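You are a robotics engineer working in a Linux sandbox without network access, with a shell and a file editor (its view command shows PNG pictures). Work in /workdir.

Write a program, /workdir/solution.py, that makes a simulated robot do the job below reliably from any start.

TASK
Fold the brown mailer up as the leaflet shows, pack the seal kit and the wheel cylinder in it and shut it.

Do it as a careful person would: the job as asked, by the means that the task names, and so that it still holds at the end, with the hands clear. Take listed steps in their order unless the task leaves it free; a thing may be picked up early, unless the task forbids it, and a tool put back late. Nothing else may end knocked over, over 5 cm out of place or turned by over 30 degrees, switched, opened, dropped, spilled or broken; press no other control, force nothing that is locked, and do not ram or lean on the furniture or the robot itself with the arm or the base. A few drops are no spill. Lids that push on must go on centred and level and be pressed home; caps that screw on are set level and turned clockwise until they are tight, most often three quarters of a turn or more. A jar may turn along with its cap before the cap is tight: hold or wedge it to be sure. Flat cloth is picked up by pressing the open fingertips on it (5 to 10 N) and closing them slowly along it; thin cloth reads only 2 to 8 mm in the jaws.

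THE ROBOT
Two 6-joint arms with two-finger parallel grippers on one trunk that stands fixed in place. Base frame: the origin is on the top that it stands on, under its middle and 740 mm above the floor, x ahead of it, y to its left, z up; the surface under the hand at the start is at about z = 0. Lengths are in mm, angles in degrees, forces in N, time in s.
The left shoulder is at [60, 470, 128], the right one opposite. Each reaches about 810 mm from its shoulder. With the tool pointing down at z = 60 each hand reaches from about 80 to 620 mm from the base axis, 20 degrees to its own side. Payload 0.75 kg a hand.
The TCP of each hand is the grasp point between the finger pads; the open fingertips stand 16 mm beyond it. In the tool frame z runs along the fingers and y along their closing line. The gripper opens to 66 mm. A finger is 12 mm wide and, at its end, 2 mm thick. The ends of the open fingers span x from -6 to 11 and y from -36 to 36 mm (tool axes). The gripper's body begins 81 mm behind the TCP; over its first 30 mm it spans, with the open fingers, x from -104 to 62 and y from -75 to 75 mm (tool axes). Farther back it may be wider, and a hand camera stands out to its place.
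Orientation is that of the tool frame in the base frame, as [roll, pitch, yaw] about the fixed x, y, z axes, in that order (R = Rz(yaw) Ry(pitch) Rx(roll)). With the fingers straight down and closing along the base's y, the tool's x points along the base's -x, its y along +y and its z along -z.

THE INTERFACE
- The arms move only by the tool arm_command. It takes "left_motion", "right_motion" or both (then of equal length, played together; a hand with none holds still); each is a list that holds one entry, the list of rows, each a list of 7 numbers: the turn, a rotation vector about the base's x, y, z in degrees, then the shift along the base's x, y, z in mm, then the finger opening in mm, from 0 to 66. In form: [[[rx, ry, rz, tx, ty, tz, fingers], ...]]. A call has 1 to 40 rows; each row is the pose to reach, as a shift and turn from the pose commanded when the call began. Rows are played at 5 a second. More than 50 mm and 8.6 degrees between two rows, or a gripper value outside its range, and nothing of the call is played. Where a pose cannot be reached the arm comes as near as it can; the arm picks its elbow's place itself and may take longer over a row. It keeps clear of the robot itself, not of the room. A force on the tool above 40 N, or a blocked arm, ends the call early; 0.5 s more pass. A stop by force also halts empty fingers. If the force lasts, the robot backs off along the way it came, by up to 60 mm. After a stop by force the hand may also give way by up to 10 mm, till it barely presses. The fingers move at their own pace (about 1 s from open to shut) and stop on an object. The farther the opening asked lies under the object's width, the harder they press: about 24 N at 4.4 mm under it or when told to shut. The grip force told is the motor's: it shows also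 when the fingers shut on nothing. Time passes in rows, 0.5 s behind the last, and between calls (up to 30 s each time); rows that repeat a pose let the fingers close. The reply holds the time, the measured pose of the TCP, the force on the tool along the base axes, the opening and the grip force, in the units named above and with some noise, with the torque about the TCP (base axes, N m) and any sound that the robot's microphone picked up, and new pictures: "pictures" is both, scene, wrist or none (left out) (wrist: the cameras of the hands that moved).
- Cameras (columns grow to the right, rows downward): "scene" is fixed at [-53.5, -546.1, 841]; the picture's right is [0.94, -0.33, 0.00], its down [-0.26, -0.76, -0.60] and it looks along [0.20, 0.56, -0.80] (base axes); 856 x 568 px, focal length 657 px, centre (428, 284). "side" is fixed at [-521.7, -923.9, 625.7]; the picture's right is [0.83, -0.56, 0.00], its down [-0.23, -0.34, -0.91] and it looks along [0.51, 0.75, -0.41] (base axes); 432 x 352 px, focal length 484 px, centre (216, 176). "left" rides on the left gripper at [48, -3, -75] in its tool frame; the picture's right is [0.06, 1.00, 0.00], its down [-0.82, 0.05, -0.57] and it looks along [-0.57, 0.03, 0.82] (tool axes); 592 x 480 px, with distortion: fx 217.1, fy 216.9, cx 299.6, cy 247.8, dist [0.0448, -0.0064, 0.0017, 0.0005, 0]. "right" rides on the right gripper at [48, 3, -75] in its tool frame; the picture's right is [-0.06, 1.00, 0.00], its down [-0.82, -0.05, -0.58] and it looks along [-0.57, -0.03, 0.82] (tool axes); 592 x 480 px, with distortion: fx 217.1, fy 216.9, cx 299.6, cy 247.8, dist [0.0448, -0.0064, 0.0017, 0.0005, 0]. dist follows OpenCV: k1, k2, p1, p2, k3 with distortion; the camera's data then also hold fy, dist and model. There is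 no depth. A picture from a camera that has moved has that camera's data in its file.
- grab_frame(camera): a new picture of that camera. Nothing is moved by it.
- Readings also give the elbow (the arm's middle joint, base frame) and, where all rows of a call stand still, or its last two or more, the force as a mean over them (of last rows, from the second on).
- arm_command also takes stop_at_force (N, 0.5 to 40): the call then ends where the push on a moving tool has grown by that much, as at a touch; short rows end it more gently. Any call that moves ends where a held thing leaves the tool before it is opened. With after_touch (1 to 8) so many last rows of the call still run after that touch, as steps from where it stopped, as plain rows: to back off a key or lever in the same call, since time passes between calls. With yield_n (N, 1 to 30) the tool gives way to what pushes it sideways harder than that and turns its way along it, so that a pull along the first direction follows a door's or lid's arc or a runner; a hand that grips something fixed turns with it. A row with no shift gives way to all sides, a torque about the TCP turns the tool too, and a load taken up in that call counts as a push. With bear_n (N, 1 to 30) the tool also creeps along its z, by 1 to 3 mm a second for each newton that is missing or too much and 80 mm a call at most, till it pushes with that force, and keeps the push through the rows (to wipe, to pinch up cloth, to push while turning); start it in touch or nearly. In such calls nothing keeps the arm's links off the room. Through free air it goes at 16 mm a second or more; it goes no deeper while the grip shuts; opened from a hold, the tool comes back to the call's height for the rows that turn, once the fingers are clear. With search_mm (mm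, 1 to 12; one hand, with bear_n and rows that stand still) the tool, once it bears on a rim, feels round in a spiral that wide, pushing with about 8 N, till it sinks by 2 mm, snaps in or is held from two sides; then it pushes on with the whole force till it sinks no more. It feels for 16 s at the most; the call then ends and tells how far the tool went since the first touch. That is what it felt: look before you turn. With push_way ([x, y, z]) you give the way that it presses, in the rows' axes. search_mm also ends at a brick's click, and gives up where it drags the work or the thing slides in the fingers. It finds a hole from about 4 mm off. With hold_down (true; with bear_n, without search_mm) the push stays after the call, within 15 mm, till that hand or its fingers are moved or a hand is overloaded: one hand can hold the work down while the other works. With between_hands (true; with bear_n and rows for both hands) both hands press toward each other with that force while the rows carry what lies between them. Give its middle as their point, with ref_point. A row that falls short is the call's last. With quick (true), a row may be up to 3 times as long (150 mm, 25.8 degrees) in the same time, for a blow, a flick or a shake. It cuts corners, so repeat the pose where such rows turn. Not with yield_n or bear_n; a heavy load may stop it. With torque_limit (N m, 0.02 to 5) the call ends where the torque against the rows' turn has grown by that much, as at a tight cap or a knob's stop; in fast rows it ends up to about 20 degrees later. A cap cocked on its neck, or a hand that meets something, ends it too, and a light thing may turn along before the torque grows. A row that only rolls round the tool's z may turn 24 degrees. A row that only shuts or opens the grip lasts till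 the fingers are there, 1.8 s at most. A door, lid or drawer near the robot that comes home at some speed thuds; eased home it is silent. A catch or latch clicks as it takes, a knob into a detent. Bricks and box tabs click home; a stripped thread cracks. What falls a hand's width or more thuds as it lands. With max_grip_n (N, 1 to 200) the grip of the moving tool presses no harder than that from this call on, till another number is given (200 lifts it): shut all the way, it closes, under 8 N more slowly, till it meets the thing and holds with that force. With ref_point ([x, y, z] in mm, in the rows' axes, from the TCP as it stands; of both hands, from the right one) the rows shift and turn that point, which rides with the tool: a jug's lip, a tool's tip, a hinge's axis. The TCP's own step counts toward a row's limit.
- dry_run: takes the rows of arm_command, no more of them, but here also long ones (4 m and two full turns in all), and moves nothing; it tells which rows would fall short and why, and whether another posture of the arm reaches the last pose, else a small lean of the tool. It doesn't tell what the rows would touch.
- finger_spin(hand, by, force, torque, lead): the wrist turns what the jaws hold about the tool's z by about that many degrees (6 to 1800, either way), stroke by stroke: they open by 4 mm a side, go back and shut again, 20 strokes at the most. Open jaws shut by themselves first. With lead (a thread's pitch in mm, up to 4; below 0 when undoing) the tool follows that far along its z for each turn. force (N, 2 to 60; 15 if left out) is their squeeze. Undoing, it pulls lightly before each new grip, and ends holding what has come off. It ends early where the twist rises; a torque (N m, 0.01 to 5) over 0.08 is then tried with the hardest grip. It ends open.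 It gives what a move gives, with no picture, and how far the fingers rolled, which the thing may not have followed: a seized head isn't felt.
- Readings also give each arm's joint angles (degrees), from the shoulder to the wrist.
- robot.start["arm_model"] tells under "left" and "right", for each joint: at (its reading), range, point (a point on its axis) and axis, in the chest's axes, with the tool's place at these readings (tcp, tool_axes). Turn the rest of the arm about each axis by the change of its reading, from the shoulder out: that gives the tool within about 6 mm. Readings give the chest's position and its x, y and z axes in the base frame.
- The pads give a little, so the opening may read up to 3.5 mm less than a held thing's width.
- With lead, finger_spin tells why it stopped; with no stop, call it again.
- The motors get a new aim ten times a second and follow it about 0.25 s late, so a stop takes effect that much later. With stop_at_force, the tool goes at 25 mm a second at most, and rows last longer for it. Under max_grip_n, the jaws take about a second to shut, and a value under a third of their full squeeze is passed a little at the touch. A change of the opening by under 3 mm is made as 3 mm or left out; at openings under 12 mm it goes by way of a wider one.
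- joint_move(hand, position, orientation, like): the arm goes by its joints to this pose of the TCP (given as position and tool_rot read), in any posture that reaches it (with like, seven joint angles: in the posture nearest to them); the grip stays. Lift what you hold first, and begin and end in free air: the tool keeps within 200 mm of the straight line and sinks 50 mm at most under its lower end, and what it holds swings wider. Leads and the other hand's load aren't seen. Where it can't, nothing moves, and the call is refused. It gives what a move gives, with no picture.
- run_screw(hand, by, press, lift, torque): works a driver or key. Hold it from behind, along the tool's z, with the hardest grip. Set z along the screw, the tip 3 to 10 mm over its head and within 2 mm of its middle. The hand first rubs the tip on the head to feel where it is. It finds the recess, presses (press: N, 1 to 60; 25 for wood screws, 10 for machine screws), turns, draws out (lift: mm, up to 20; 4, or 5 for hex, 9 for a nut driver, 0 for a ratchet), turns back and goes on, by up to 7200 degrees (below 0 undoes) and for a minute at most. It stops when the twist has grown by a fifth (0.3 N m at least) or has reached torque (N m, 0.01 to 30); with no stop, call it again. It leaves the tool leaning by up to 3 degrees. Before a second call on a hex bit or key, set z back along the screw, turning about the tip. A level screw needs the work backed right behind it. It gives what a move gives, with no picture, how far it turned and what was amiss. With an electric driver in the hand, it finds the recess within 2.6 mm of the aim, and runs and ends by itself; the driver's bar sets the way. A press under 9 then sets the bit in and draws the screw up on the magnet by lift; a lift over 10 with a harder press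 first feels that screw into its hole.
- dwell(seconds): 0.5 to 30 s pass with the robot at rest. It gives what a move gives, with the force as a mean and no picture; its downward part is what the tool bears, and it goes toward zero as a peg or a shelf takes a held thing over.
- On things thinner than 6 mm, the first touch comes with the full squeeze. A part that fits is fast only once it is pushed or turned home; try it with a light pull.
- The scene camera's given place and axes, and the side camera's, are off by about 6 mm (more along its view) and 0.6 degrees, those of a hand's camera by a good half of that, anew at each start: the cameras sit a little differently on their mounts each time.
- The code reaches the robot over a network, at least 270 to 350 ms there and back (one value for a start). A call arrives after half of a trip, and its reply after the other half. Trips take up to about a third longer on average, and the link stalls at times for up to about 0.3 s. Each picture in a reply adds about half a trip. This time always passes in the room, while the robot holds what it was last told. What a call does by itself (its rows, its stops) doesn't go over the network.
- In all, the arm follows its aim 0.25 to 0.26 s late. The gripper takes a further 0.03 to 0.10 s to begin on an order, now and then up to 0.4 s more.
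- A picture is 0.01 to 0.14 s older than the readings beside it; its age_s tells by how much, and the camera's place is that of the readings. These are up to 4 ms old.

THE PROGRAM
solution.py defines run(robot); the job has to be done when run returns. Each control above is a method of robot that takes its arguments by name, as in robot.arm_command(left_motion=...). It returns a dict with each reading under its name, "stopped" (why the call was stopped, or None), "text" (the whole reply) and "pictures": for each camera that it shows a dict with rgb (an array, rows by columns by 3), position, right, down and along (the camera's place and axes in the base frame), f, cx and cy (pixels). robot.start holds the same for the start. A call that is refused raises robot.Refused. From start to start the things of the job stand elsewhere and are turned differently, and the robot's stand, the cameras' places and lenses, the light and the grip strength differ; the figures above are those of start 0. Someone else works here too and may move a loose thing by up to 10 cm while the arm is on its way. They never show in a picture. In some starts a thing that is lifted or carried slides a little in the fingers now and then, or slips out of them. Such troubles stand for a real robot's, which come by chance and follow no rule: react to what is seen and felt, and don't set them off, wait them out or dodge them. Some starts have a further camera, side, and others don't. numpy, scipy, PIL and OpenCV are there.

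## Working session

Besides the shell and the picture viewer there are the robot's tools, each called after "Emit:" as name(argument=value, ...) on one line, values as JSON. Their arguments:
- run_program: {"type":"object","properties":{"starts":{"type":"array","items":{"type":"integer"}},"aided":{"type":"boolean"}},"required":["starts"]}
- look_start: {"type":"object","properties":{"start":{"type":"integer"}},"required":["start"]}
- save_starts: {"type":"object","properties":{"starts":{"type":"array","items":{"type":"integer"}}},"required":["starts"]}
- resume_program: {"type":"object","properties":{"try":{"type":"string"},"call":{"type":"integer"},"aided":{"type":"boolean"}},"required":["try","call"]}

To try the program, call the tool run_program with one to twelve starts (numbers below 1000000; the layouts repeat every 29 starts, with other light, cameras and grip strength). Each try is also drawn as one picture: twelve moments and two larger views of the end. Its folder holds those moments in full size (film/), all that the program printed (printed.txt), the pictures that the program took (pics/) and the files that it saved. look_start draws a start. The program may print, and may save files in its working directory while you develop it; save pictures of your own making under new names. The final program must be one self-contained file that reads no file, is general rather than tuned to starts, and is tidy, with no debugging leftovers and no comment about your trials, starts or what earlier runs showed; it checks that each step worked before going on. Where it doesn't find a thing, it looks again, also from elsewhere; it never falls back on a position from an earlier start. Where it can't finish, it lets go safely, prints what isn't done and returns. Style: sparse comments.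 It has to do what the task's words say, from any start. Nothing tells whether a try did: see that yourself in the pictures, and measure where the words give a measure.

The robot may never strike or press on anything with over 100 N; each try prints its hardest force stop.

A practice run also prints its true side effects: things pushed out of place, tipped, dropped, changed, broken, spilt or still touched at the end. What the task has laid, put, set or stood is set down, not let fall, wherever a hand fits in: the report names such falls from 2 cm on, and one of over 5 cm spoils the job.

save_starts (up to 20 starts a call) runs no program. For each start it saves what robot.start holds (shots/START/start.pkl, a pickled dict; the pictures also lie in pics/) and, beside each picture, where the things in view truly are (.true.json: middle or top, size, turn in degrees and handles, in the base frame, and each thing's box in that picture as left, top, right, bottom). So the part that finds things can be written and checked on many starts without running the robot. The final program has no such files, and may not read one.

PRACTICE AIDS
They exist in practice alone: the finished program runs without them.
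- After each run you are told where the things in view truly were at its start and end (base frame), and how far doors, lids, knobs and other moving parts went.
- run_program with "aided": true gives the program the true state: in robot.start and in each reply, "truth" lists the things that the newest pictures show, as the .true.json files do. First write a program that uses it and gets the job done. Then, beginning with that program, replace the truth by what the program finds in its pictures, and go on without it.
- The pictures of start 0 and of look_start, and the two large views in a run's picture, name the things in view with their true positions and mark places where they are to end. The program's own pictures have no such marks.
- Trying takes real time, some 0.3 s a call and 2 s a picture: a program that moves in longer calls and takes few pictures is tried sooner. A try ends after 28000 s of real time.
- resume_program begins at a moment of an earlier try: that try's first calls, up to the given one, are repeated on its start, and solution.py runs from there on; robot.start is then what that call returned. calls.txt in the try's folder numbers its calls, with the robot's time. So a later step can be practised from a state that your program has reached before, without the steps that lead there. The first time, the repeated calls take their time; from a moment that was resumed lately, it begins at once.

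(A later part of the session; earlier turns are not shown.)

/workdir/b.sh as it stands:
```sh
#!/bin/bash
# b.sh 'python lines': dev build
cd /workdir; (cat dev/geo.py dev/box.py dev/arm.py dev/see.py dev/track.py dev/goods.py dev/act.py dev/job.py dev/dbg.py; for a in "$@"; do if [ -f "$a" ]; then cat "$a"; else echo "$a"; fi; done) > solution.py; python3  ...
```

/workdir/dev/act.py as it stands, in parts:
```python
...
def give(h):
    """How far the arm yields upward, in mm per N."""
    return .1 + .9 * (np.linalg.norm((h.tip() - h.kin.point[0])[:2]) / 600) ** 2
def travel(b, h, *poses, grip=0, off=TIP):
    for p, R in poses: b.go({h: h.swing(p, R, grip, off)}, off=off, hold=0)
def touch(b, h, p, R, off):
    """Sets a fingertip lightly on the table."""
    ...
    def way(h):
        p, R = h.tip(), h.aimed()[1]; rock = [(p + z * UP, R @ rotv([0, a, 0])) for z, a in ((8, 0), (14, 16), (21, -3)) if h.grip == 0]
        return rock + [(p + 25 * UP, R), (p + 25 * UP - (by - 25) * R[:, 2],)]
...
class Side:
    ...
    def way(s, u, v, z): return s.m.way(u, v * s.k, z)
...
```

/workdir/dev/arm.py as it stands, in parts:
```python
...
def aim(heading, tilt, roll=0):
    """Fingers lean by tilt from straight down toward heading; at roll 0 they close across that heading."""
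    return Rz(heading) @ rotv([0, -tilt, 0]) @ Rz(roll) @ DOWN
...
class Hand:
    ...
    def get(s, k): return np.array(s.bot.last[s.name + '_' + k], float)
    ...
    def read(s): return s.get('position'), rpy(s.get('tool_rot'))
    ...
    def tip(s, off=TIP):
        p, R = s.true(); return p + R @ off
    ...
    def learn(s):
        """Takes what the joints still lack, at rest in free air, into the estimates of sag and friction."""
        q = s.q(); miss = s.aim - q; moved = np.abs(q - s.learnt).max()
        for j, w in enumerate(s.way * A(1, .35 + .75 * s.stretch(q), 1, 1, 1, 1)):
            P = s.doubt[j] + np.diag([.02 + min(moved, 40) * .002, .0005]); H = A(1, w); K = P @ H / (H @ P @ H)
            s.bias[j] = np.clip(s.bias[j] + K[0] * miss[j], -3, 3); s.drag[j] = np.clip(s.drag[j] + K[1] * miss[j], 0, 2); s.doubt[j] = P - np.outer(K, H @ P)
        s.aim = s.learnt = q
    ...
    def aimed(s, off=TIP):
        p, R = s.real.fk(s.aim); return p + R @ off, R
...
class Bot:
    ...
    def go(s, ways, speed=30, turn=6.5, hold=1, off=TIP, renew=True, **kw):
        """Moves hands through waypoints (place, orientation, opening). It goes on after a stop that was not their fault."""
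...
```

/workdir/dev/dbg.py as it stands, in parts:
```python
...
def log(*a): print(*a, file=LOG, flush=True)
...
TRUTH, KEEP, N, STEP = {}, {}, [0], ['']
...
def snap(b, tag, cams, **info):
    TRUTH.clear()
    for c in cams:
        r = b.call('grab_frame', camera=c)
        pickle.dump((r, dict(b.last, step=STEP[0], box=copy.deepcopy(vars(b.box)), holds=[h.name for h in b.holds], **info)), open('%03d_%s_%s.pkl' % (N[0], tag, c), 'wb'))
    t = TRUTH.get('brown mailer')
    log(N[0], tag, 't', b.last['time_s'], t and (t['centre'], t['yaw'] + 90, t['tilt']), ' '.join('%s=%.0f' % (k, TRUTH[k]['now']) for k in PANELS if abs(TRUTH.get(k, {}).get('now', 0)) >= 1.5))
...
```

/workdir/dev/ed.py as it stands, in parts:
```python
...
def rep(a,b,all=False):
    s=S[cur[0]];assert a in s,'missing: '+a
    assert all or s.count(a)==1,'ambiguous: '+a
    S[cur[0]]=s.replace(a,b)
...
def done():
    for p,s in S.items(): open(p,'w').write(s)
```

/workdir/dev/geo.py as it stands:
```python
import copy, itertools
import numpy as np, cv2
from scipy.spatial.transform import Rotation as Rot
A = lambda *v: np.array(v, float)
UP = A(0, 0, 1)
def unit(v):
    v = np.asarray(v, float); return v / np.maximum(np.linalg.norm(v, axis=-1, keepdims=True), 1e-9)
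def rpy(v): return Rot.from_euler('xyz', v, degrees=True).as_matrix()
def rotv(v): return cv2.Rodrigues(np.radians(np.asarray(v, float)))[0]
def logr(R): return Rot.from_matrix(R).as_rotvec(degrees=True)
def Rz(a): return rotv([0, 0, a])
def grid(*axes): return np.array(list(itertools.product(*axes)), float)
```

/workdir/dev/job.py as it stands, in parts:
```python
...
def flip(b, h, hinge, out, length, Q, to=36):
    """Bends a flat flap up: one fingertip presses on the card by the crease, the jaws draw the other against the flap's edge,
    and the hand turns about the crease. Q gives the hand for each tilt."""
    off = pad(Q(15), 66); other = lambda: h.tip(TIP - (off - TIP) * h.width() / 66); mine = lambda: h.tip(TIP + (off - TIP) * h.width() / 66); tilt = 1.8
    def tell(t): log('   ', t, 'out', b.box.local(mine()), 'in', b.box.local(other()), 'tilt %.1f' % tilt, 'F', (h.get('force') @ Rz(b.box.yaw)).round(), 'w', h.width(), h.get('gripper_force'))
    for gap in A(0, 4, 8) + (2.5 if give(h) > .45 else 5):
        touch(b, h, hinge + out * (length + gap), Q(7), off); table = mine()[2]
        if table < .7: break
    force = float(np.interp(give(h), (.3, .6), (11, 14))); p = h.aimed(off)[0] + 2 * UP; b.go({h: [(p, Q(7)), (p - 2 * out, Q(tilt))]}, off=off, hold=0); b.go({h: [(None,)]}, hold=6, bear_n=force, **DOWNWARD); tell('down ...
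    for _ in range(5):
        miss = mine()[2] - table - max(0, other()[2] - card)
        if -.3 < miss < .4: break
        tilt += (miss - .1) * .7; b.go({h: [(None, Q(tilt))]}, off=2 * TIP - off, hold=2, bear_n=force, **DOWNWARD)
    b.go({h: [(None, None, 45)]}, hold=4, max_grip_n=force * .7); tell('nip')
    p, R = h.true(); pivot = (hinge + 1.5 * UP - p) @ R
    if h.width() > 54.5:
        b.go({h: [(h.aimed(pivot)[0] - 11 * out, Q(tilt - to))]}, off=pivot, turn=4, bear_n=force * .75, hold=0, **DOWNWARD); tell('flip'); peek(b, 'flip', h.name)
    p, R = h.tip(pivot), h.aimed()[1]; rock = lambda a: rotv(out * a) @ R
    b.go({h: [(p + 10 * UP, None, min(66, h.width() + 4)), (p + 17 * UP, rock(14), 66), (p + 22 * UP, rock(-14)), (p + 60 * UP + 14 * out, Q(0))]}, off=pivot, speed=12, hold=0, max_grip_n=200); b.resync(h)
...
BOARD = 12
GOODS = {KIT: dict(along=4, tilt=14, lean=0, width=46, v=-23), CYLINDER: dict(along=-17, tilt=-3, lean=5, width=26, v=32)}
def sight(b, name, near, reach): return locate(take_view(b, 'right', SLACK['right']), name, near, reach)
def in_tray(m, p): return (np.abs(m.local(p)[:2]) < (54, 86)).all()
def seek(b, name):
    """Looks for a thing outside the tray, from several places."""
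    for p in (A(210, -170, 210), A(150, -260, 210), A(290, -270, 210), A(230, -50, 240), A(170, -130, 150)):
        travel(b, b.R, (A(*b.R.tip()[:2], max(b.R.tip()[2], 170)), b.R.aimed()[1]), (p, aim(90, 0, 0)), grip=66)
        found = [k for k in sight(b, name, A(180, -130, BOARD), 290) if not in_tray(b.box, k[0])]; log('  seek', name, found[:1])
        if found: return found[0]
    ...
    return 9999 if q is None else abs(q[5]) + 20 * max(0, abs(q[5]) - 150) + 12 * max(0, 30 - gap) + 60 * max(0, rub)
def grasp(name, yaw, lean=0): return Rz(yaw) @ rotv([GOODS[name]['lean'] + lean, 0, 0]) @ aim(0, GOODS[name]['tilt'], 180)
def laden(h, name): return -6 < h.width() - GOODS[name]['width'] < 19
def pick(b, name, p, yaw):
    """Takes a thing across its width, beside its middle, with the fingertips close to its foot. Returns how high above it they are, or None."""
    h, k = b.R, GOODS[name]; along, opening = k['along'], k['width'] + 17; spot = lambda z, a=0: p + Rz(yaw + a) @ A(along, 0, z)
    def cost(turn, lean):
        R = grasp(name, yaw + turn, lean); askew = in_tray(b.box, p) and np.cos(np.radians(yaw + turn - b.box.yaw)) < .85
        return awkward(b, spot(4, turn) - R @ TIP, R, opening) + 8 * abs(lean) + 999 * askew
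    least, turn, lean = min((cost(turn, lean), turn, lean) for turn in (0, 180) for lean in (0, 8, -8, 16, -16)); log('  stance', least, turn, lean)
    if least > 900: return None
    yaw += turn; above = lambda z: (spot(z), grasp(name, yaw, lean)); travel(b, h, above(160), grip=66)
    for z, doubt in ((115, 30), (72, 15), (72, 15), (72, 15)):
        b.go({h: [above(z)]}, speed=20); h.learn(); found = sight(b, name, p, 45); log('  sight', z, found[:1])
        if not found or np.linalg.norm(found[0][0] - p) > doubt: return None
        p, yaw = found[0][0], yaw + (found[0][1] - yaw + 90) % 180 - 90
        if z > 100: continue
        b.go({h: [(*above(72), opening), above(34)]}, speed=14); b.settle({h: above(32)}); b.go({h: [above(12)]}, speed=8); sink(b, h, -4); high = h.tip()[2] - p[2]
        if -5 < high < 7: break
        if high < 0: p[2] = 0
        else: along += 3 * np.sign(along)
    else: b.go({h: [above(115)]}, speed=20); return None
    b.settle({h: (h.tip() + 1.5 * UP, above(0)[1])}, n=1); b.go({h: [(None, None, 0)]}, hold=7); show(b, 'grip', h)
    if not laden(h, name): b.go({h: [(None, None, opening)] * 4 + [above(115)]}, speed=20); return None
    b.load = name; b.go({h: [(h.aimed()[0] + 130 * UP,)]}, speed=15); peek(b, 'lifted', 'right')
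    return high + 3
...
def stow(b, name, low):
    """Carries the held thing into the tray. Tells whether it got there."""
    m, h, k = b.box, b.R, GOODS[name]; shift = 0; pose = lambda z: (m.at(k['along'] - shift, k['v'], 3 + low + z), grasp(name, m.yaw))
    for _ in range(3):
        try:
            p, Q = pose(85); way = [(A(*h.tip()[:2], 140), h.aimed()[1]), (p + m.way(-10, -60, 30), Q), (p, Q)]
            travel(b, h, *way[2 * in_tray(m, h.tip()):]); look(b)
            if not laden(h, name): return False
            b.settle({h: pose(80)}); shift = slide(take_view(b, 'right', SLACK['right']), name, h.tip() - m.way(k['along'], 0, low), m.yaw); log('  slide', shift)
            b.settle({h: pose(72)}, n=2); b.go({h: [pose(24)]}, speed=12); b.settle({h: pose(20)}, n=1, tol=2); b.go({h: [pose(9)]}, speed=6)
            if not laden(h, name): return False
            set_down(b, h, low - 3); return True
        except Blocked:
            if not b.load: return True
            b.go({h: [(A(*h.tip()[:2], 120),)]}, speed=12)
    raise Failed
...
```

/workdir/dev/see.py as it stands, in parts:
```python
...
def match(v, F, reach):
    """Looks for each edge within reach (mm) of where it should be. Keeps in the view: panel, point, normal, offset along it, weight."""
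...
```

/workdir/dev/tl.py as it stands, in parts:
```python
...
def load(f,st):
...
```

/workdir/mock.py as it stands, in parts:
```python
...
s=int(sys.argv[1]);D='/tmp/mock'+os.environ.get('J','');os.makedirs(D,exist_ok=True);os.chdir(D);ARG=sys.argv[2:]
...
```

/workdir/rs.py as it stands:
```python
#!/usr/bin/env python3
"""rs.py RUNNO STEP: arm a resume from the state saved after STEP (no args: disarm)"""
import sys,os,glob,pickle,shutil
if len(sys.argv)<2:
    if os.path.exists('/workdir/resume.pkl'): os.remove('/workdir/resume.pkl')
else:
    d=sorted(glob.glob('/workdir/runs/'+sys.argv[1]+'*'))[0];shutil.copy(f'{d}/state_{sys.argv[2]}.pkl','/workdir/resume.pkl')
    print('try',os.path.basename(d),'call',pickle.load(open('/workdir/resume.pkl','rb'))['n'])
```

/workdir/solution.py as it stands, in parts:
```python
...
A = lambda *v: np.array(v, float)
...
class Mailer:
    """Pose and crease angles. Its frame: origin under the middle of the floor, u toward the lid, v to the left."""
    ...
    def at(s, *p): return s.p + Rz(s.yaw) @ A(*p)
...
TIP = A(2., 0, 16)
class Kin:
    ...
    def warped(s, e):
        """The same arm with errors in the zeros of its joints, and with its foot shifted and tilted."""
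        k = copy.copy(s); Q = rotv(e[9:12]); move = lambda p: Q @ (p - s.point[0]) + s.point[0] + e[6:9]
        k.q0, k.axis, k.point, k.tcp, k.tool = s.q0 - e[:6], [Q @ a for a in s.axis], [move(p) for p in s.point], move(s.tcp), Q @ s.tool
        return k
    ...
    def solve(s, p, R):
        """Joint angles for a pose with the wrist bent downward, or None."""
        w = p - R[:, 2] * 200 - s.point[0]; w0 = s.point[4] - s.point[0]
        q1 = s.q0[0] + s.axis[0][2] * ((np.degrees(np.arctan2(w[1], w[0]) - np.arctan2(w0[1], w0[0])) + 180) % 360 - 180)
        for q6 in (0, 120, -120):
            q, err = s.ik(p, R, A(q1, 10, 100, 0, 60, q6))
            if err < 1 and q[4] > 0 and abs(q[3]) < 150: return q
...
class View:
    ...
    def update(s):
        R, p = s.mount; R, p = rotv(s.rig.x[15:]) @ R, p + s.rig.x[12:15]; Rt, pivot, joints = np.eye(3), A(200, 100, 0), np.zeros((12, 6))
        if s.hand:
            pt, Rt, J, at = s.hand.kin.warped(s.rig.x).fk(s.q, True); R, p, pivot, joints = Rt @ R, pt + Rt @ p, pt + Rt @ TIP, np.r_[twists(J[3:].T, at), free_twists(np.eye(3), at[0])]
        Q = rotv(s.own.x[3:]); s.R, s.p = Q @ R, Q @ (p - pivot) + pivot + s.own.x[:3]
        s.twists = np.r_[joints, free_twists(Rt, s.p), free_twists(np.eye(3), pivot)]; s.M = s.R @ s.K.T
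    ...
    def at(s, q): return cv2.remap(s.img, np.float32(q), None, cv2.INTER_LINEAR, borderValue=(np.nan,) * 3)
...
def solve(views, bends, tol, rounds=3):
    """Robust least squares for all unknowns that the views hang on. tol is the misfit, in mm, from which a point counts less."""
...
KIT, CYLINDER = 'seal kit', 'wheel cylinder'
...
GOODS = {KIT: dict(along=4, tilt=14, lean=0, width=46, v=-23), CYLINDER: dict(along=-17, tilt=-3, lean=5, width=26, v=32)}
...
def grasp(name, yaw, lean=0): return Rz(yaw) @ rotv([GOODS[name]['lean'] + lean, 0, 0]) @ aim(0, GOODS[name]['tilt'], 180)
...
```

```bash
cd /workdir; for s in 69 53 37 109 72; do echo "-- $s"; sed -n '/== wingR/,/== wingL/p' runs/091_start$s/log.txt | grep -v seen | sed -E 's/(fear|bear|outer|top|inner)[LR]=[0-9]+ ?//g' | cut -c1-200; done
```

```text
-- 69
== wingR
651 look t 1003.9 ([272.0, 56.0, 2.0], -1.0, 0) front=89 back=89 lid=-12 tuck=16 
  WRONG [-0.1  6.5  1. ]
656 wall l tip [-6.5 82.4 43.1] err [ 2.1 -1.6 -1.5] F [-5.  4. 15.] w 8.4
659 look t 1015.4 ([273.0, 56.0, 2.0], -2.0, 0) front=89 back=89 lid=-12 
  WRONG [0.6 6.1 1.3]
680 look t 1049.2 ([276.0, 55.0, 2.0], -1.0, 0) front=90 back=91 lid=-9 wingR=16 
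  WRONG [-0.2  6.5  1.3]
  NOT MET {'wingR': 16}
701 look t 1081.4 ([284.0, 58.0, 2.0], 4.0, 0) front=90 back=89 lid=-30 wingR=66 
  WRONG [1.1 6.2 0.9]
  NOT MET {'wingR': 62}
722 look t 1113.9 ([283.0, 59.0, 2.0], 2.0, 0) front=90 back=90 lid=-22 tuck=16 wingR=95 
  WRONG [0.1 6.5 1.3]
== wingL
-- 53
== wingR
673 look t 1084.2 ([268.0, 65.0, 2.0], 0.0, 0) front=89 back=89 lid=-11 tuck=15 
  fine [ 1.4 -1.6 -0.2]
678 wall l tip [-6.6 82.3 42.4] err [ 2.  -0.9 -0.7] F [-4.  3. 16.] w 8.3
681 look t 1096.4 ([269.0, 64.0, 2.0], 0.0, 0) front=89 back=89 lid=-11 
  fine [ 1.  -1.8 -0.6]
697 >> stopped in row 3 (right hand): the held thing left the tool
704 look t 1135.3 ([276.0, 61.0, 2.0], 1.0, 0) front=90 back=91 lid=-8 tuck=15 wingR=14 
  fine [ 1.5 -1.5  0.3]
  NOT MET {'wingR': 14}
725 look t 1168.8 ([281.0, 61.0, 2.0], 3.0, 0) front=90 back=89 wingR=69 
  WRONG [ 2.1 -1.9  0.3] wingR=86/69
  NOT MET {'wingR': 86}
746 look t 1203.9 ([280.0, 61.0, 2.0], 3.0, 0) front=90 back=89 lid=-26 tuck=15 wingR=96 
  fine [ 2.5 -1.7 -0. ]
== wingL
-- 37
== wingR
730 look t 1139.9 ([265.0, 60.0, 2.0], 1.0, 0) front=89 back=89 lid=-12 tuck=16 
  fine [ 3.1 -1.  -0.4]
735 wall l tip [-6.8 83.1 43.8] err [ 1.8 -1.1 -0.5] F [-2.  0. 14.] w 8.8
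738 look t 1151.5 ([267.0, 58.0, 2.0], 1.0, 0) front=89 back=89 lid=-12 
  fine [ 2.3 -0.8 -0.6]
759 look t 1185.5 ([278.0, 62.0, 2.0], 6.0, 0) front=89 back=89 lid=-27 wingR=41 
  fine [ 2.7 -0.9  0.4]
  NOT MET {'wingR': 43}
780 look t 1218.6 ([275.0, 61.0, 2.0], 4.0, 0) front=89 back=89 lid=-22 tuck=15 wingR=95 
  fine [ 2.9 -0.5  0.5]
== wingL
-- 109
== wingR
650 look t 1059.7 ([271.0, 64.0, 2.0], 3.0, 0) front=89 back=89 lid=-11 
  fine [-0.2  2.1 -0.7]
655 wall l tip [-6.  83.4 41.8] err [ 1.7 -0.3 -1.5] F [-3.  1. 15.] w 8.4
658 look t 1071.8 ([271.0, 65.0, 2.0], 2.0, 0) front=89 back=89 lid=-11 
  fine [ 0.2  1.2 -0.1]
679 look t 1108.4 ([278.0, 66.0, 2.0], 6.0, 0) front=90 back=89 lid=-12 wingR=-5 
  fine [ 0.5  1.7 -0.8]
  NOT MET {'wingR': -8}
700 look t 1143.5 ([278.0, 66.0, 2.0], 5.0, 0) front=90 back=90 lid=-11 wingR=95 
  fine [ 0.5  1.4 -0.5]
== wingL
-- 72
== wingR
667 look t 1070.3 ([268.0, 57.0, 2.0], 0.0, 0) front=89 back=89 lid=-12 tuck=15 
  fine [ 1.6  1.8 -0.1]
671 wall l tip [-6.2 81.7 43. ] err [ 1.7 -1.3 -0.4] F [-3.  2. 14.] w 8.4
674 look t 1080.9 ([269.0, 56.0, 2.0], 0.0, 0) front=89 back=89 lid=-12 
  fine [ 1.8  1.2 -0.3]
695 look t 1114.8 ([273.0, 56.0, 2.0], 2.0, 0) front=90 back=90 lid=-11 tuck=15 wingR=95 
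  fine [ 2.2  1.3 -0.3]
== wingL
```

```bash
cd /workdir; sed -n '/== flips/,/== back_up/p' runs/091_start60/log.txt | grep -v seen | cut -c1-170 | head -120
```

```text
== flips
91 look t 134.3 ([150.0, 169.0, 2.0], 51.0, 0) 
  WRONG [-6.6  2.7  0.4]
  touch l z 0.8 give 0.72 pen 4.5 F [ 2.3 -3.1 11.3]
  touch l z 0.8 give 0.73 pen 4.5 F [  6.1 -11.6  15.8]
  touch l z 0.9 give 0.74 pen 4.6 F [ 2.  -4.   9.5]
    down out [ -31.7 -236.4    4.2] in [ -31.3 -170.4    3.4] tilt 1.8 F [-1. -4. 19.] w 66.0 0.5
    nip out [ -32.6 -231.6    0.9] in [ -32.4 -175.     3.2] tilt 4.2 F [ 6. 14. 20.] w 56.6 10.5
    flip out [ -31.4 -216.2   40. ] in [ -32.3 -170.2    7.1] tilt 4.2 F [ -7. -16.  11.] w 56.6 9.9
114 look t 176.6 ([152.0, 158.0, 2.0], 52.0, 0) innerR=10
  WRONG [-7.1  2.6  0.6]
118 look t 182.8 ([152.0, 158.0, 2.0], 52.0, 0) innerR=10
  WRONG [-6.4  2.8  0.6]
  touch l z 0.6 give 0.53 pen 4.1 F [ 0.3 -0.5 16.7]
  touch l z 0.6 give 0.53 pen 4.1 F [-1.1 -4.2 15.1]
  touch l z 0.6 give 0.54 pen 4.1 F [-0.2 -2.2 14.8]
    down out [-127.5  -42.     2.9] in [-61.5 -41.2   3.4] tilt 1.8 F [-5. -0. 18.] w 66.0 0.2
    nip out [-120.8  -43.3    1. ] in [-65.2 -42.8   3.3] tilt 3.1 F [11. 10. 20.] w 55.7 8.5
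    flip out [-98.9 -43.3  28.4] in [-63.3 -43.6   4.3] tilt 3.1 F [-11.  -7.   8.] w 43.0 0.0
140 look t 222.8 ([159.0, 155.0, 2.0], 53.0, 0) innerR=11
  WRONG [-5.9  3.3  0.1]
  touch l z 0.5 give 0.54 pen 4.0 F [ 1.7 -7.5 16.5]
  touch l z 0.6 give 0.54 pen 4.1 F [0.3 2.5 9.9]
  touch l z 0.7 give 0.55 pen 4.2 F [-0.8 -4.6 15. ]
    down out [-128.8  -41.7    2.7] in [-62.8 -41.2   3.3] tilt 1.8 F [-4. -1. 19.] w 66.0 0.9
    nip out [-121.1  -43.8    0.9] in [-66.1 -43.4   3.4] tilt 2.9 F [10.  9. 23.] w 55.0 8.0
    flip out [-99.8 -43.   28.8] in [-64.1 -43.8   4.2] tilt 2.9 F [-9. -7.  8.] w 43.4 0.0
163 look t 264.5 ([165.0, 152.0, 2.0], 53.0, 0) innerR=11
  WRONG [-5.6  3.2  0.4]
  touch l z 0.5 give 0.55 pen 4.0 F [-1.8  1.8 13.6]
  touch l z 0.6 give 0.56 pen 5.6 F [-0.7 -1.9 13.5]
  touch l z 0.5 give 0.56 pen 4.0 F [ 0.6 -3.7 16. ]
    down out [-131.   -41.2    2.7] in [-65.  -40.6   3.3] tilt 1.8 F [-5. -1. 20.] w 66.0 0.1
    nip out [-123.   -42.9    0.9] in [-70.3 -42.8   3.3] tilt 3.1 F [ 4.  4. 23.] w 52.8 7.8
187 look t 305.8 ([166.0, 147.0, 2.0], 53.0, 0) innerR=11
  WRONG [-5.7  3.3  0.5]
  BLOCKED Blocked
190 blocked t 305.8 ([166.0, 147.0, 2.0], 53.0, 0) innerR=11
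196 look t 314.1 ([166.0, 147.0, 2.0], 53.0, 0) innerR=11
  WRONG [-5.7  3.3  0.6]
201 look t 318.7 ([166.0, 147.0, 2.0], 53.0, 0) innerR=11
  WRONG [-5.9  3.3  0.5]
  touch l z 0.7 give 0.55 pen 4.2 F [ 2.5 -5.8 13.8]
  touch l z 0.5 give 0.56 pen 4.0 F [-1.9  0.6 13.5]
  touch l z 0.5 give 0.57 pen 4.0 F [ 0.9 -1.9 15. ]
    down out [-128.4  -41.3    3.2] in [-62.4 -40.7   3.5] tilt 1.8 F [-5. -2. 17.] w 66.0 0.0
    nip out [-123.4  -43.     1. ] in [-67.7 -42.9   3.4] tilt 3.4 F [ 3.  4. 25.] w 55.7 8.0
    flip out [-99.5 -41.9  28.1] in [-64.3 -42.5   4.3] tilt 3.4 F [-10.  -6.   8.] w 42.5 0.0
224 look t 360.3 ([171.0, 142.0, 2.0], 54.0, 0) front=2 innerR=11
  WRONG [-6.4  3.1 -0.1]
  touch l z 0.6 give 0.57 pen 4.1 F [ 0.7 -2.5 13.6]
  touch l z 0.7 give 0.58 pen 4.2 F [-0.7 -3.8 13.7]
  touch l z 0.6 give 0.58 pen 4.1 F [-0.8 -4.5 13.4]
    down out [-130.2  -39.3    2.9] in [-64.2 -38.6   3.4] tilt 1.8 F [-4. -0. 20.] w 66.0 0.0
    nip out [-122.4  -40.9    1.1] in [-68.9 -40.6   3.4] tilt 3.1 F [ 5.  6. 23.] w 53.5 7.6
247 look t 400.2 ([170.0, 135.0, 2.0], 53.0, 0) front=2 innerR=11
  WRONG [-5.5  2.8  0.4]
  touch l z 0.4 give 0.59 pen 3.9 F [-0.5 -4.3 15.8]
  touch l z 0.8 give 0.59 pen 4.3 F [-0.5  0.4 12.3]
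  touch l z 0.4 give 0.60 pen 3.9 F [ 0.3 -6.8 14.4]
    down out [-130.2  -41.8    2.5] in [-64.2 -41.    3.4] tilt 1.8 F [-3.  1. 19.] w 66.0 0.9
    nip out [-122.2  -43.6    1.2] in [-68.7 -43.4   3.5] tilt 3.0 F [ 9.  8. 25.] w 53.5 10.2
269 look t 439.3 ([173.0, 131.0, 2.0], 53.0, 0) front=2 innerR=11
  WRONG [-6.1  3.4  0. ]
  BLOCKED Blocked
272 blocked t 439.3 ([173.0, 131.0, 2.0], 53.0, 0) front=2 innerR=11
278 look t 447.4 ([173.0, 131.0, 2.0], 53.0, 0) front=2 innerR=11
  WRONG [-6.   3.5  0.1]
  ASTRAY
  stage [148. 166.  53.] [240.  40.   3.] [ -90. -110.    3.]
282 look t 452.9 ([173.0, 131.0, 2.0], 53.0, 0) front=2 innerR=11
  WRONG [-5.2  3.9  0. ]
  hold l [-0.7 -0.6 -0.3] F [-1.1  0.4 14.5]
  hold r [ 0.9  1.1 -2.2] F [-0.9 -7.5  9.4]
287 moved l tip [262.8  73.5   2.7] err [  1.  -10.6  -0.3] F [ -1. -15.  16.] w 0.0
287 moved r tip [-59.4 -60.7   5.2] err [ 3.1 -3.5 -2.3] F [-15.  -8.  11.] w 0.0
290 look t 464.4 ([158.0, 172.0, 2.0], 52.0, 1) innerR=12
  WRONG [-5.9  3.3  0.5]
296 look t 472.1 ([157.0, 169.0, 2.0], 52.0, 0) front=2 innerR=12
  WRONG [-5.2  3.   0.3]
301 look t 479.7 ([157.0, 169.0, 2.0], 52.0, 0) front=2 innerR=12
  WRONG [-5.9  2.8  0.4]
  touch l z 0.4 give 0.50 pen 3.9 F [-1.2 -2.5 18.3]
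  touch l z 0.7 give 0.51 pen 4.2 F [-0.8  2.4 11.6]
  touch l z 0.5 give 0.51 pen 4.0 F [-0.7 -4.8 17.5]
    down out [-127.4  -39.1    2.5] in [-61.4 -39.1   3.3] tilt 1.8 F [-5.  0. 15.] w 66.0 0.4
    nip out [-121.8  -40.1    0.8] in [-66.6 -40.6   3.3] tilt 3.2 F [ 7.  7. 20.] w 55.2 7.9
    flip out [-92.  -41.4  30. ] in [-52.8 -42.    4.4] tilt 3.2 F [-3. -2.  4.] w 46.8 0.0
326 look t 524.4 ([167.0, 172.0, 2.0], 53.0, 0) front=8 innerR=12
  WRONG [-6.2  2.8 -0.1]
330 look t 530.3 ([167.0, 172.0, 2.0], 53.0, 0) innerR=12
  WRONG [-5.5  3.1 -0. ]
  touch l z -0.4 give 0.31 pen 3.1 F [-1.6  0.8 16. ]
    down out [279.7 -22.9   0.8] in [213.7 -22.8   2.7] tilt 1.8 F [ 2.  0. 14.] w 66.0 0.0
    nip out [277.  -23.1  -0. ] in [217.1 -23.5   2.6] tilt 2.7 F [-1. 11. 20.] w 60.0 6.9
    flip out [259.2 -24.8  36.4] in [211.  -25.5   3.5] tilt 2.7 F [ 9.  9. 18.] w 58.3 5.9
345 look t 560.3 ([168.0, 166.0, 2.0], 53.0, 0) tuck=15 innerR=12
  WRONG [-5.3  2.8  0.5]
== back_up
```

```bash
cd /workdir; cat > /tmp/fl.py <<'EOF'
import re,glob,sys
for f in sorted(sum([glob.glob('runs/%s*/log.txt'%r) for r in sys.argv[1:]],[])):
    L=open(f).read().split('\n');T=[];out=[]
    for i,l in enumerate(L):
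        if l.startswith('  touch'): T.append(l.split()[3])
        m=re.match(r'\s+(down|nip|flip) out \[(.*?)\] in \[(.*?)\] tilt (\S+) F .* w (\S+) (\S+)',l)
        if m:
            o,n=[list(map(float,m.group(k).split())) for k in (2,3)];ax=0 if abs(o[0])>abs(o[1]) else 1
            if m.group(1)=='down': name='front' if ax==0 and o[0]<0 else 'tuck' if ax==0 else 'inR' if o[1]<0 else 'inL';edge=dict(front=116.6,tuck=274.2,inR=223,inL=223)[name];rec=[name[:3],'/'.join(T),'c%.1f'%n[2],'g%.0f'%(abs(o[ax])-edge)];T=[];out.append(rec)
            if m.group(1)=='nip': rec+=['n%.0f'%(abs(o[ax])-edge),'w%.0f'%float(m.group(5))]
            if m.group(1)=='flip': rec+=['>%.0f'%float(m.group(5))]
    print(f.split('/')[1][2:].replace('_start',':'),' | '.join(' '.join(r) for r in out))
EOF
python3 /tmp/fl.py 089 090 091
```

```text
9:13 
0:16 inR -1.1 c1.9 g5 n4 w63 >60 | fro -0.9 c2.0 g4 n1 w61 >60 | tuc -0.8 c2.2 g4 n1 w61 >58 | inL 1.8/-0.6 c2.0 g4 n2 w64 >63
0:17 inR -0.8 c2.2 g5 n4 w64 >61 | fro -0.7 c2.0 g3 n2 w63 >44 | fro -0.6 c1.9 g2 n1 w64 >45 | tuc -1.2 c1.9 g4 n1 w61 >58 | inL -0.9 c2.0 g0 n-1 w64 >63
0:19 inR -0.6 c2.5 g6 n4 w62 >60 | fro -0.4 c2.6 g3 n3 w65 >45 | tuc -1.1 c1.9 g3 n0 w61 >58 | inL -1.0 c2.1 g-1 n-2 w65 >64
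0:20 inR -1.3 c1.6 g6 n4 w62 >60 | fro -1.1 c1.5 g4 n3 w63 >44 | fro -1.1 c2.0 g2 n2 w65 >62 | tuc -1.2 c2.0 g4 n1 w61 >57 | inL -1.0 c4.2 g1 n-7 w46 | inL -1.1 c3.9 g2 n-9 w45 | inL -0.9 c4.4 g1 n-9 w45 | inL -1.0 c1.9 g-1 n-1 w66 >64
0:23 inR -1.6 c1.3 g5 n4 w64 >60 | fro -1.7 c1.1 g2 n3 w63 >63 | tuc -1.0 c2.0 g4 n2 w61 >58 | inL -0.8 c1.8 g2 n-0 w65 >63
0:25 
0:26 inR -1.7 c1.5 g5 n3 w63 >60 | fro -1.8 c1.4 g4 n0 w60 >45 | tuc -0.7 c2.0 g4 n0 w62 >60 | inL -0.7 c1.7 g3 n0 w65 >64
0:27 inR -1.2 c1.5 g5 n4 w64 >60 | fro -1.9 c0.8 g2 n2 w63 >63 | tuc -0.3 c2.4 g5 n0 w60 >58 | inL -0.5 c2.1 g0 n-0 w65 >64
0:28 inR -1.8 c1.1 g2 n2 w64 >61 | fro -2.1 c0.9 g1 n1 w64 >46 | tuc -1.2 c2.0 g4 n1 w59 >57 | inL -1.0 c1.8 g-0 n-1 w65 >64
0:30 inR -0.6 c2.2 g5 n5 w65 >63 | fro -0.9 c1.8 g4 n2 w64 >63 | tuc -0.7 c2.3 g4 n0 w61 >59 | inL -0.7 c2.1 g1 n-1 w64 >63
0:31 inR -0.1 c2.6 g5 n3 w62 >60 | fro -0.2 c2.7 g3 n0 w62 >61 | tuc -0.2 c2.6 g4 n1 w61 >59 | inL -0.4 c2.9 g2 n1 w65 >64
0:32 inR -0.4 c2.4 g6 n3 w60 >44 | inR -0.5 c2.2 g6 n2 w60 >60 | fro -0.5 c2.5 g3 n2 w61 >61 | tuc -0.8 c2.4 g3 n1 w60 >58 | inL -0.5 c2.1 g-1 n-2 w65 >64
1:109 inR -0.6 c2.2 g5 n3 w63 >61 | fro -0.8 c1.6 g3 n1 w63 >63 | tuc -0.6 c2.4 g4 n2 w60 >58 | inL -0.9 c2.2 g-0 n-2 w64 >63
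1:33 inR -0.2 c2.4 g5 n3 w62 >60 | fro -0.6 c2.6 g3 n1 w62 >46 | tuc -0.8 c2.2 g4 n1 w62 >59 | inL -0.5 c2.2 g-2 n-2 w65 >64
1:34 inR -0.5 c2.1 g6 n4 w62 >60 | fro -0.5 c2.3 g4 n1 w61 >44 | fro -0.6 c2.4 g4 n2 w62 >45 | tuc -0.7 c2.3 g5 n2 w60 >57 | inL -0.7 c2.1 g0 n-0 w65 >64
1:36 inR -1.3 c1.7 g6 n3 w62 >60 | fro -1.1 c1.6 g4 n3 w64 >45 | tuc -0.9 c1.8 g4 n-1 w60 >57 | inL -1.0 c1.9 g-0 n-1 w64 >64
1:37 inR -0.8 c2.2 g5 n2 w60 >60 | fro -0.4 c2.7 g3 n2 w60 >44 | fro -0.6 c2.4 g5 n0 w59 >45 | tuc -0.8 c2.0 g5 n0 w60 >59 | inL -0.7 c2.2 g1 n1 w65 >64
1:38 inR -1.1 c2.0 g5 n4 w64 >60 | fro -0.9 c2.0 g2 n2 w63 >44 | fro -1.1 c2.3 g5 n2 w61 >45 | tuc -1.3 c1.7 g6 n2 w60 >58 | inL -1.1 c2.0 g3 n-0 w61 >61
1:46 inR -1.1 c1.9 g5 n3 w62 >60 | fro -1.0 c2.1 g2 n1 w63 >63 | tuc -1.0 c2.1 g3 n-1 w60 >58 | inL -0.6 c1.9 g1 n0 w64 >63
1:53 inR -1.1 c1.9 g3 n3 w65 >62 | fro -1.0 c2.1 g3 n2 w63 >46 | tuc -1.1 c2.0 g4 n2 w60 >59 | inL -0.8 c1.8 g1 n-1 w64 >63
1:54 inR -0.6 c2.5 g6 n3 w62 >60 | fro -0.3 c2.2 g3 n2 w64 >58 | tuc -0.7 c2.4 g6 n1 w58 >57 | inL -0.6 c2.1 g0 n-1 w64 >64
1:60 inR 0.8/0.8/0.9 c3.4 g13 n9 w57 >57 | fro 0.6/0.6/0.6 c3.4 g11 n4 w56 >43 | fro 0.5/0.6/0.7 c3.3 g12 n4 w55 >43 | fro 0.5/0.6/0.5 c3.3 g14 n6 w53 | fro 0.7/0.5/0.5 c3.5 g12 n7 w56 >42 | fro 0.6/0.7/0.6 c3.4 g14 n6 w54 | fro 0.4/0.8/0.4 c3.4 g14 n6 w54 | fro 0.4/0.7/0.5 c3.3 g11 n5 w55 >47 | tuc -0.4 c2.7 g6 n3 w60 >58 | inL -0.1 c2.8 g1 n-2 w61 >61
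1:69 inR 0.2 c2.7 g5 n5 w64 >61 | fro -0.1 c2.6 g4 n3 w63 >63 | tuc -0.5 c2.6 g4 n1 w60 >58 | inL -0.3 c2.6 g2 n-2 w61 >61
1:72 inR -0.2 c2.3 g5 n5 w64 >61 | fro -0.2 c2.4 g2 n1 w64 >46 | fro -0.5 c2.3 g5 n4 w63 >62 | tuc -0.4 c2.5 g4 n1 w61 >59 | inL -0.3 c2.4 g-1 n-2 w65 >64
```

```bash
cd /workdir; cat > /tmp/st.py <<'EOF'
import pickle,glob,numpy as np,sys
np.set_printoptions(precision=2,suppress=True,linewidth=200)
for d in sorted(glob.glob('runs/09[01]_*')):
    try:
        S=[pickle.load(open(d+'/state_%s.pkl'%k,'rb'))['right'] for k in ('leave','pack','wingR')]
    except Exception as e: continue
    t=open(d+'/log.txt').read();w=t[t.find('== wingR'):t.find('== wingL')]
    print(d[5:],'retries',w.count('NOT MET'),*['d%s b%s'%(s['drag'][:3],s['bias'][:3]) for s in S[:2]])
EOF
python3 /tmp/st.py; ls runs/091_start69 | tail -60 | head -40
```

```text
090_start16 retries 0 d[0.19 0.77 0.55] b[-0.01 -0.53 -0.14] d[0.11 1.06 0.51] b[-0.09 -1.35 -0.1 ]
090_start17 retries 0 d[0.13 0.87 0.63] b[ 0.05 -0.64 -0.36] d[0.14 1.22 0.63] b[-0.01  0.31 -0.28]
090_start19 retries 0 d[0.17 0.93 0.78] b[ 0.09 -0.56 -0.37] d[0.16 1.04 0.15] b[-0.   -1.29  0.29]
090_start20 retries 0 d[0.14 0.98 0.44] b[ 0.02 -0.79  0.23] d[0.07 1.25 0.54] b[-0.09 -0.92 -0.85]
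090_start23 retries 0 d[0.16 0.98 0.36] b[-0.   -0.63 -0.1 ] d[0.2  1.09 0.4 ] b[-0.11 -1.34 -0.18]
090_start26 retries 0 d[0.12 0.88 0.31] b[-0.01 -0.58  0.09] d[0.03 0.96 0.52] b[ 0.09 -1.16 -0.19]
090_start27 retries 0 d[0.14 0.77 0.63] b[ 0.05 -0.6  -0.04] d[0.17 1.05 0.54] b[-0.03 -1.42 -0.22]
090_start28 retries 0 d[0.14 0.86 0.84] b[-0.06 -0.62 -0.24] d[0.12 1.13 0.78] b[ 0.1  -1.32 -0.65]
090_start30 retries 0 d[0.09 0.82 0.41] b[ 0.03 -0.28 -0.37] d[0.11 1.   0.38] b[-0.14 -0.97 -0.56]
090_start31 retries 0 d[0.14 0.73 0.55] b[ 0.   -0.58  0.31] d[0.17 1.09 0.32] b[-0.02 -1.03 -0.95]
090_start32 retries 0 d[0.1  1.   0.47] b[ 0.03 -0.6  -0.12] d[0.11 1.09 0.52] b[-0.07 -1.17 -0.41]
091_start109 retries 1 d[0.09 0.83 0.68] b[-0.13 -0.56 -0.31] d[0.15 1.81 2.  ] b[0. 0. 0.]
091_start33 retries 0 d[0.11 0.84 0.53] b[-0.08 -0.55 -0.11] d[0.1  1.16 0.53] b[-0.01 -1.55 -0.37]
091_start34 retries 0 d[0.07 0.95 0.42] b[ 0.19 -0.46 -0.53] d[0.09 1.33 0.  ] b[-0.1   2.48 -3.  ]
091_start36 retries 0 d[0.15 0.82 0.6 ] b[ 0.09 -0.88  0.39] d[0.12 0.87 0.02] b[ 0.02 -1.87  0.82]
091_start37 retries 1 d[0.13 0.93 0.68] b[ 0.11 -0.51 -0.45] d[0.08 1.66 1.88] b[ 0.13  0.44 -3.  ]
091_start38 retries 0 d[0.16 1.   0.99] b[ 0.07 -0.54 -0.46] d[0.12 1.16 0.9 ] b[ 0.01 -0.54 -1.94]
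091_start46 retries 0 d[0.12 0.82 0.45] b[ 0.03 -0.88  0.3 ] d[0.12 0.91 1.51] b[-0.05 -1.02 -2.29]
091_start53 retries 2 d[0.14 0.66 0.78] b[ 0.27 -0.37 -0.25] d[0.2  1.44 1.66] b[-0.18 -1.11 -0.15]
091_start54 retries 0 d[0.22 0.65 0.58] b[ 0.12 -0.5   0.04] d[0.17 1.25 0.62] b[-0.27  0.12 -2.48]
091_start60 retries 0 d[0.16 0.9  0.38] b[ 0.15 -0.85  0.47] d[0.18 1.63 1.51] b[ 0.06 -0.69 -0.98]
091_start69 retries 2 d[0.17 1.04 0.79] b[ 0.13 -0.66 -0.4 ] d[0.13 1.54 1.89] b[-0.05  0.97 -3.  ]
091_start72 retries 0 d[0.13 0.94 0.64] b[-0.06 -0.6  -0.37] d[0.1  1.04 0.42] b[ 0.1  -1.11  0.69]
722_look_right.pkl
729_look_scene.pkl
730_look_left.pkl
731_look_right.pkl
738_look_scene.pkl
739_look_left.pkl
740_look_right.pkl
759_look_scene.pkl
760_look_left.pkl
761_look_right.pkl
764_look_scene.pkl
765_look_left.pkl
766_look_right.pkl
778_look_scene.pkl
779_look_left.pkl
780_look_right.pkl
787_look_scene.pkl
788_look_left.pkl
789_look_right.pkl
810_look_scene.pkl
811_look_left.pkl
812_look_right.pkl
calls.txt
film
film.png
log.txt
pics
printed.txt
solution.py
state_back_over.pkl
state_back_up.pkl
state_back_uprightR.pkl
state_close.pkl
state_cross.pkl
state_ear_b1L.pkl
state_ear_b1R.pkl
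state_ear_b2L.pkl
state_ear_b2R.pkl
state_ear_fL.pkl
state_ear_fR.pkl
```

```bash
cd /workdir; cat > /tmp/re.py <<'EOF'
import os,pickle
os.makedirs('/tmp/mockx',exist_ok=True);os.chdir('/tmp/mockx')
exec(open('/workdir/solution.py').read())
import glob
for run in ('109','69','37','53','33','60'):
    st=pickle.load(open('/workdir/runs/091_start%s/state_leave.pkl'%run,'rb'))
    k=Kin(st['arm_model']['right'],A(0,0,128)).warped(st['rigs']['right']);m=Mailer();vars(m).update(st['box'])
    print(run,m.p,round(m.yaw),end=': ')
    for name,lean,v in ((KIT,0,-23),(CYLINDER,0,32),(CYLINDER,5,33),(CYLINDER,7,34),(CYLINDER,10,35)):
        R=grasp(name,m.yaw,lean);o=[]
        for z in (6,95):
            q=k.solve(m.at(GOODS[name]['along'],v,z)-R@TIP,R);o.append(-1 if q is None else round(q[2]))
        print(name[:4],lean+GOODS[name]['lean'],o,end=' | ')
    print()
EOF
python3 /tmp/re.py; for d in runs/09[01]_*; do grep -A4 '== pack' $d/log.txt >/dev/null; sed -n '/== leave/,/== pack/p' $d/log.txt | grep -o 'look t [0-9.]* ([^)]*)' | tail -1 | cut -d' ' -f4-; done | tr '\n' ' '
```

```text
([273.0, 62.0, 2.0], 0.0, 0) ([268.0, 61.0, 2.0], 1.0, 0) ([268.0, 57.0, 2.0], 0.0, 0) ([265.0, 66.0, 2.0], 1.0, 0) ([269.0, 53.0, 2.0], -1.0, 0) ([267.0, 61.0, 2.0], 0.0, 0) ([264.0, 57.0, 2.0], 0.0, 0) ([268.0, 64.0, 2.0], 0.0, 0) ([269.0, 62.0, 2.0], 1.0, 0) ([277.0, 59.0, 2.0], -1.0, 0) ([269.0, 54.0, 2.0], -3.0, 0) ([270.0, 64.0, 2.0], 3.0, 0) ([271.0, 53.0, 2.0], -1.0, 0) ([274.0, 59.0, 2.0], 1.0, 0) ([272.0, 60.0, 2.0], 2.0, 0) ([265.0, 59.0, 2.0], 1.0, 0) ([264.0, 61.0, 2.0], 3.0, 0) ([264.0, 67.0, 2.0], 2.0, 0) ([268.0, 66.0, 2.0], 0.0, 0) ([268.0, 53.0, 2.0], -1.0, 0) ([275.0, 62.0, 2.0], 0.0, 0) ([272.0, 56.0, 2.0], -1.0, 0) ([268.0, 57.0, 2.0], 0.0, 0) Traceback (most recent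 call last):
  File "/tmp/re.py", line 1, in <module>
    import os,pickle
    import re
  File "/tmp/re.py", line 3, in <module>
    exec(open('/workdir/solution.py').read())
  File "<string>", line 2, in <module>
    from numpy.__config__ import show_config
    from numpy._core._multiarray_umath import (
    from . import (
    import ast
    _line_pattern = re.compile(r"(.*?(?:\r\n|\n|\r|$))")
AttributeError: module 're' has no attribute 'compile' (consider renaming '/tmp/re.py' since it has the same name as the standard library module named 're' and prevents importing that standard library module)
```

```bash
cd /workdir; mv /tmp/re.py /tmp/reach.py; rm -rf /tmp/__pycache__; python3 /tmp/reach.py
```

```text
109 [270.3  65.4   0. ] 2: seal 0 [65, 55] | whee 5 [38, -1] | whee 10 [49, 34] | whee 12 [53, 39] | whee 15 [57, 46] | 
69 [271.5  61.6   0. ] 0: seal 0 [64, 54] | whee 5 [36, -1] | whee 10 [48, 32] | whee 12 [51, 38] | whee 15 [56, 45] | 
37 [268.  59.   0.] 1: seal 0 [66, 56] | whee 5 [40, 11] | whee 10 [51, 37] | whee 12 [54, 41] | whee 15 [59, 48] | 
53 [269.3  64.6   0. ] 0: seal 0 [65, 55] | whee 5 [38, -1] | whee 10 [50, 35] | whee 12 [53, 40] | whee 15 [58, 47] | 
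33 [273.5  52.    0. ] -1: seal 0 [69, 59] | whee 5 [45, 25] | whee 10 [54, 42] | whee 12 [58, 46] | whee 15 [62, 52] | 
60 [268.2  60.1   0. ] 1: seal 0 [66, 56] | whee 5 [40, -1] | whee 10 [50, 36] | whee 12 [54, 41] | whee 15 [58, 48] | 
```

```bash
cd /workdir/dev; cat ed.py; python3 - <<'EOF'
from ed import *
f('dev/job.py')
rep("CYLINDER: dict(along=-17, tilt=-3, lean=5, width=26, v=32)}","CYLINDER: dict(along=-17, tilt=-3, lean=12, width=26, v=34)}")
rep("def grasp(name, yaw, lean=0): return Rz(yaw) @ rotv([GOODS[name]['lean'] + lean, 0, 0]) @ aim(0, GOODS[name]['tilt'], 180)",
    "def grasp(name, yaw, lean=0): return Rz(yaw) @ rotv([lean, 0, 0]) @ aim(0, GOODS[name]['tilt'], 180)")
rep("R, opening) + 8 * abs(lean) + 999 * askew","R, opening) + 8 * abs(lean - usual) + 999 * askew")
rep("along, opening = k['along'], k['width'] + 17;","along, opening, usual = k['along'], k['width'] + 17, k['lean'] * .4;")
rep("for turn in (0, 180) for lean in (0, 8, -8, 16, -16))","for turn in (0, 180) for lean in usual + A(0, 8, -8, 16, -16))")
rep("grasp(name, m.yaw))\n    for _ in range(3):","grasp(name, m.yaw, k['lean']))\n    for _ in range(3):")
rep("if not in_tray(b.box, k[0])]; log('  seek'","if not in_tray(b.box, k[0]) and k[0][0] < 400]; log('  seek'")
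rep("""    for gap in A(0, 4, 8) + (2.5 if give(h) > .45 else 5):
        touch(b, h, hinge + out * (length + gap), Q(7), off); table = mine()[2]
        if table < .7: break
""","""    def feel(gap): touch(b, h, hinge + out * (length + gap), Q(7), off); return mine()[2]
    gap = 2.5 if give(h) > .45 else 5; table = feel(gap)
    for _ in range(2):
        if table < .7: break
        before, table = table, feel(gap + 4)
        if before < min(2, table + .5): table = feel(gap); break
        gap += 4
""")
done()
f('dev/arm.py')
rep("q = s.q(); miss = s.aim - q; moved","q = s.q(); miss = (s.aim - q) * (q[2] > 25); moved")
rep('at rest in free air, into the estimates of sag and friction."""','at rest in free air, into the estimates of sag and friction. A stretched arm tells nothing."""')
done()
EOF
cd ..; ./b.sh; SUM=1 ./mock.py 6 | head -3; grep -h '^  seek' runs/09*/log.txt | grep -o 'array(\[ *[-0-9.]*, *[-0-9.]*' | sed 's/array(\[//' | awk -F, '{if($1>mx)mx=$1; if(mn==""||$1<mn)mn=$1; if(my==""||$2>my)my=$2; if($2<ny)ny=$2} END{print mn,mx,ny,my}'; grep -h '^  seek' runs/09*/log.txt | grep -c '\[\]'; grep -h '^  seek' runs/09*/log.txt | wc -l
```

```text
"""tiny edit helper: from ed import *; f('dev/job.py'); rep(a,b); cut(start,end,new); done()"""
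S={};cur=[None]
def f(p):
    cur[0]='/workdir/'+p
    if cur[0] not in S: S[cur[0]]=open(cur[0]).read()
def rep(a,b,all=False):
    s=S[cur[0]];assert a in s,'missing: '+a
    assert all or s.count(a)==1,'ambiguous: '+a
    S[cur[0]]=s.replace(a,b)
def cut(a,z,new):
    """replace from the start of a up to (not including) z"""
    s=S[cur[0]];i=s.index(a);j=s.index(z,i+1) if z else len(s);S[cur[0]]=s[:i]+new+s[j:]
def add(new): S[cur[0]]+=new
def done():
    for p,s in S.items(): open(p,'w').write(s)
mock ok
flips lwp 6; flips lfix 20(rail/polefoot); back_over lway 2(tip/tuck); back_over hh 20(rail/block); front_over lfix 11(block/pole); ear_b2R hh 12(cam/rail); ear_fR rwp 4; side_overR hh 14(cam/rail); ear_b2L hh 18(rail/cam); side_overL hh 15(rail/cam); tuck_down hh 9(block/body)
turn1 r l11:-2; back_up l l2:-4,l14:-4,l24:-2,l27:1,l10:3; back_over l l14:-15,l24:-1; turn2 r l11:3; front_up r l11:0; hold_left r l11:-4; ear_b1R r l11:-8,g22:4; ear_fR r g22:0; back_uprightR r l11:-12; wingR r l4:3
  16.1  504.5  -313.1  -127.6
18
67
```

```bash
cd /workdir
cat > /tmp/drop.py <<'EOF'
_stow = stow
def stow(b, name, low):
    m, h, k = b.box, b.R, GOODS[name]
    if not DROPS[name]: return _stow(b, name, low)
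    t = DROPS[name].pop(0); p, Q = m.at(k['along'], k['v'], 3 + low + 85), grasp(name, m.yaw, k['lean']); p0, Q0 = h.aimed(); p0[2] = 140; p1 = p + m.way(-10, -60, 30)
    if t > 0 and not in_tray(m, h.tip()): travel(b, h, (p0, Q0), (p0 + (p1 - p0) * min(t, 1), rotv(logr(Q @ Q0.T) * min(t, 1)) @ Q0), grip=0)
    if t > 1: travel(b, h, (p1 + (p - p1) * (t - 1), Q))
    log('  DROP', name, t, h.tip()); b.go({h: [(None, None, 66)]}, hold=6); b.go({h: [(None, None, 0)]}, hold=6); snap(b, 'dropped', ('scene', 'right')); log('  FELL', TRUTH.get(name))
    return _stow(b, name, low)
STOP = 'pack'
EOF
./rs.py 091_start72 leave; ./b.sh /tmp/drop.py "DROPS = {KIT: [0, .6], CYLINDER: [0, .55]}"
```

```text
try 091_start72 call 554
```

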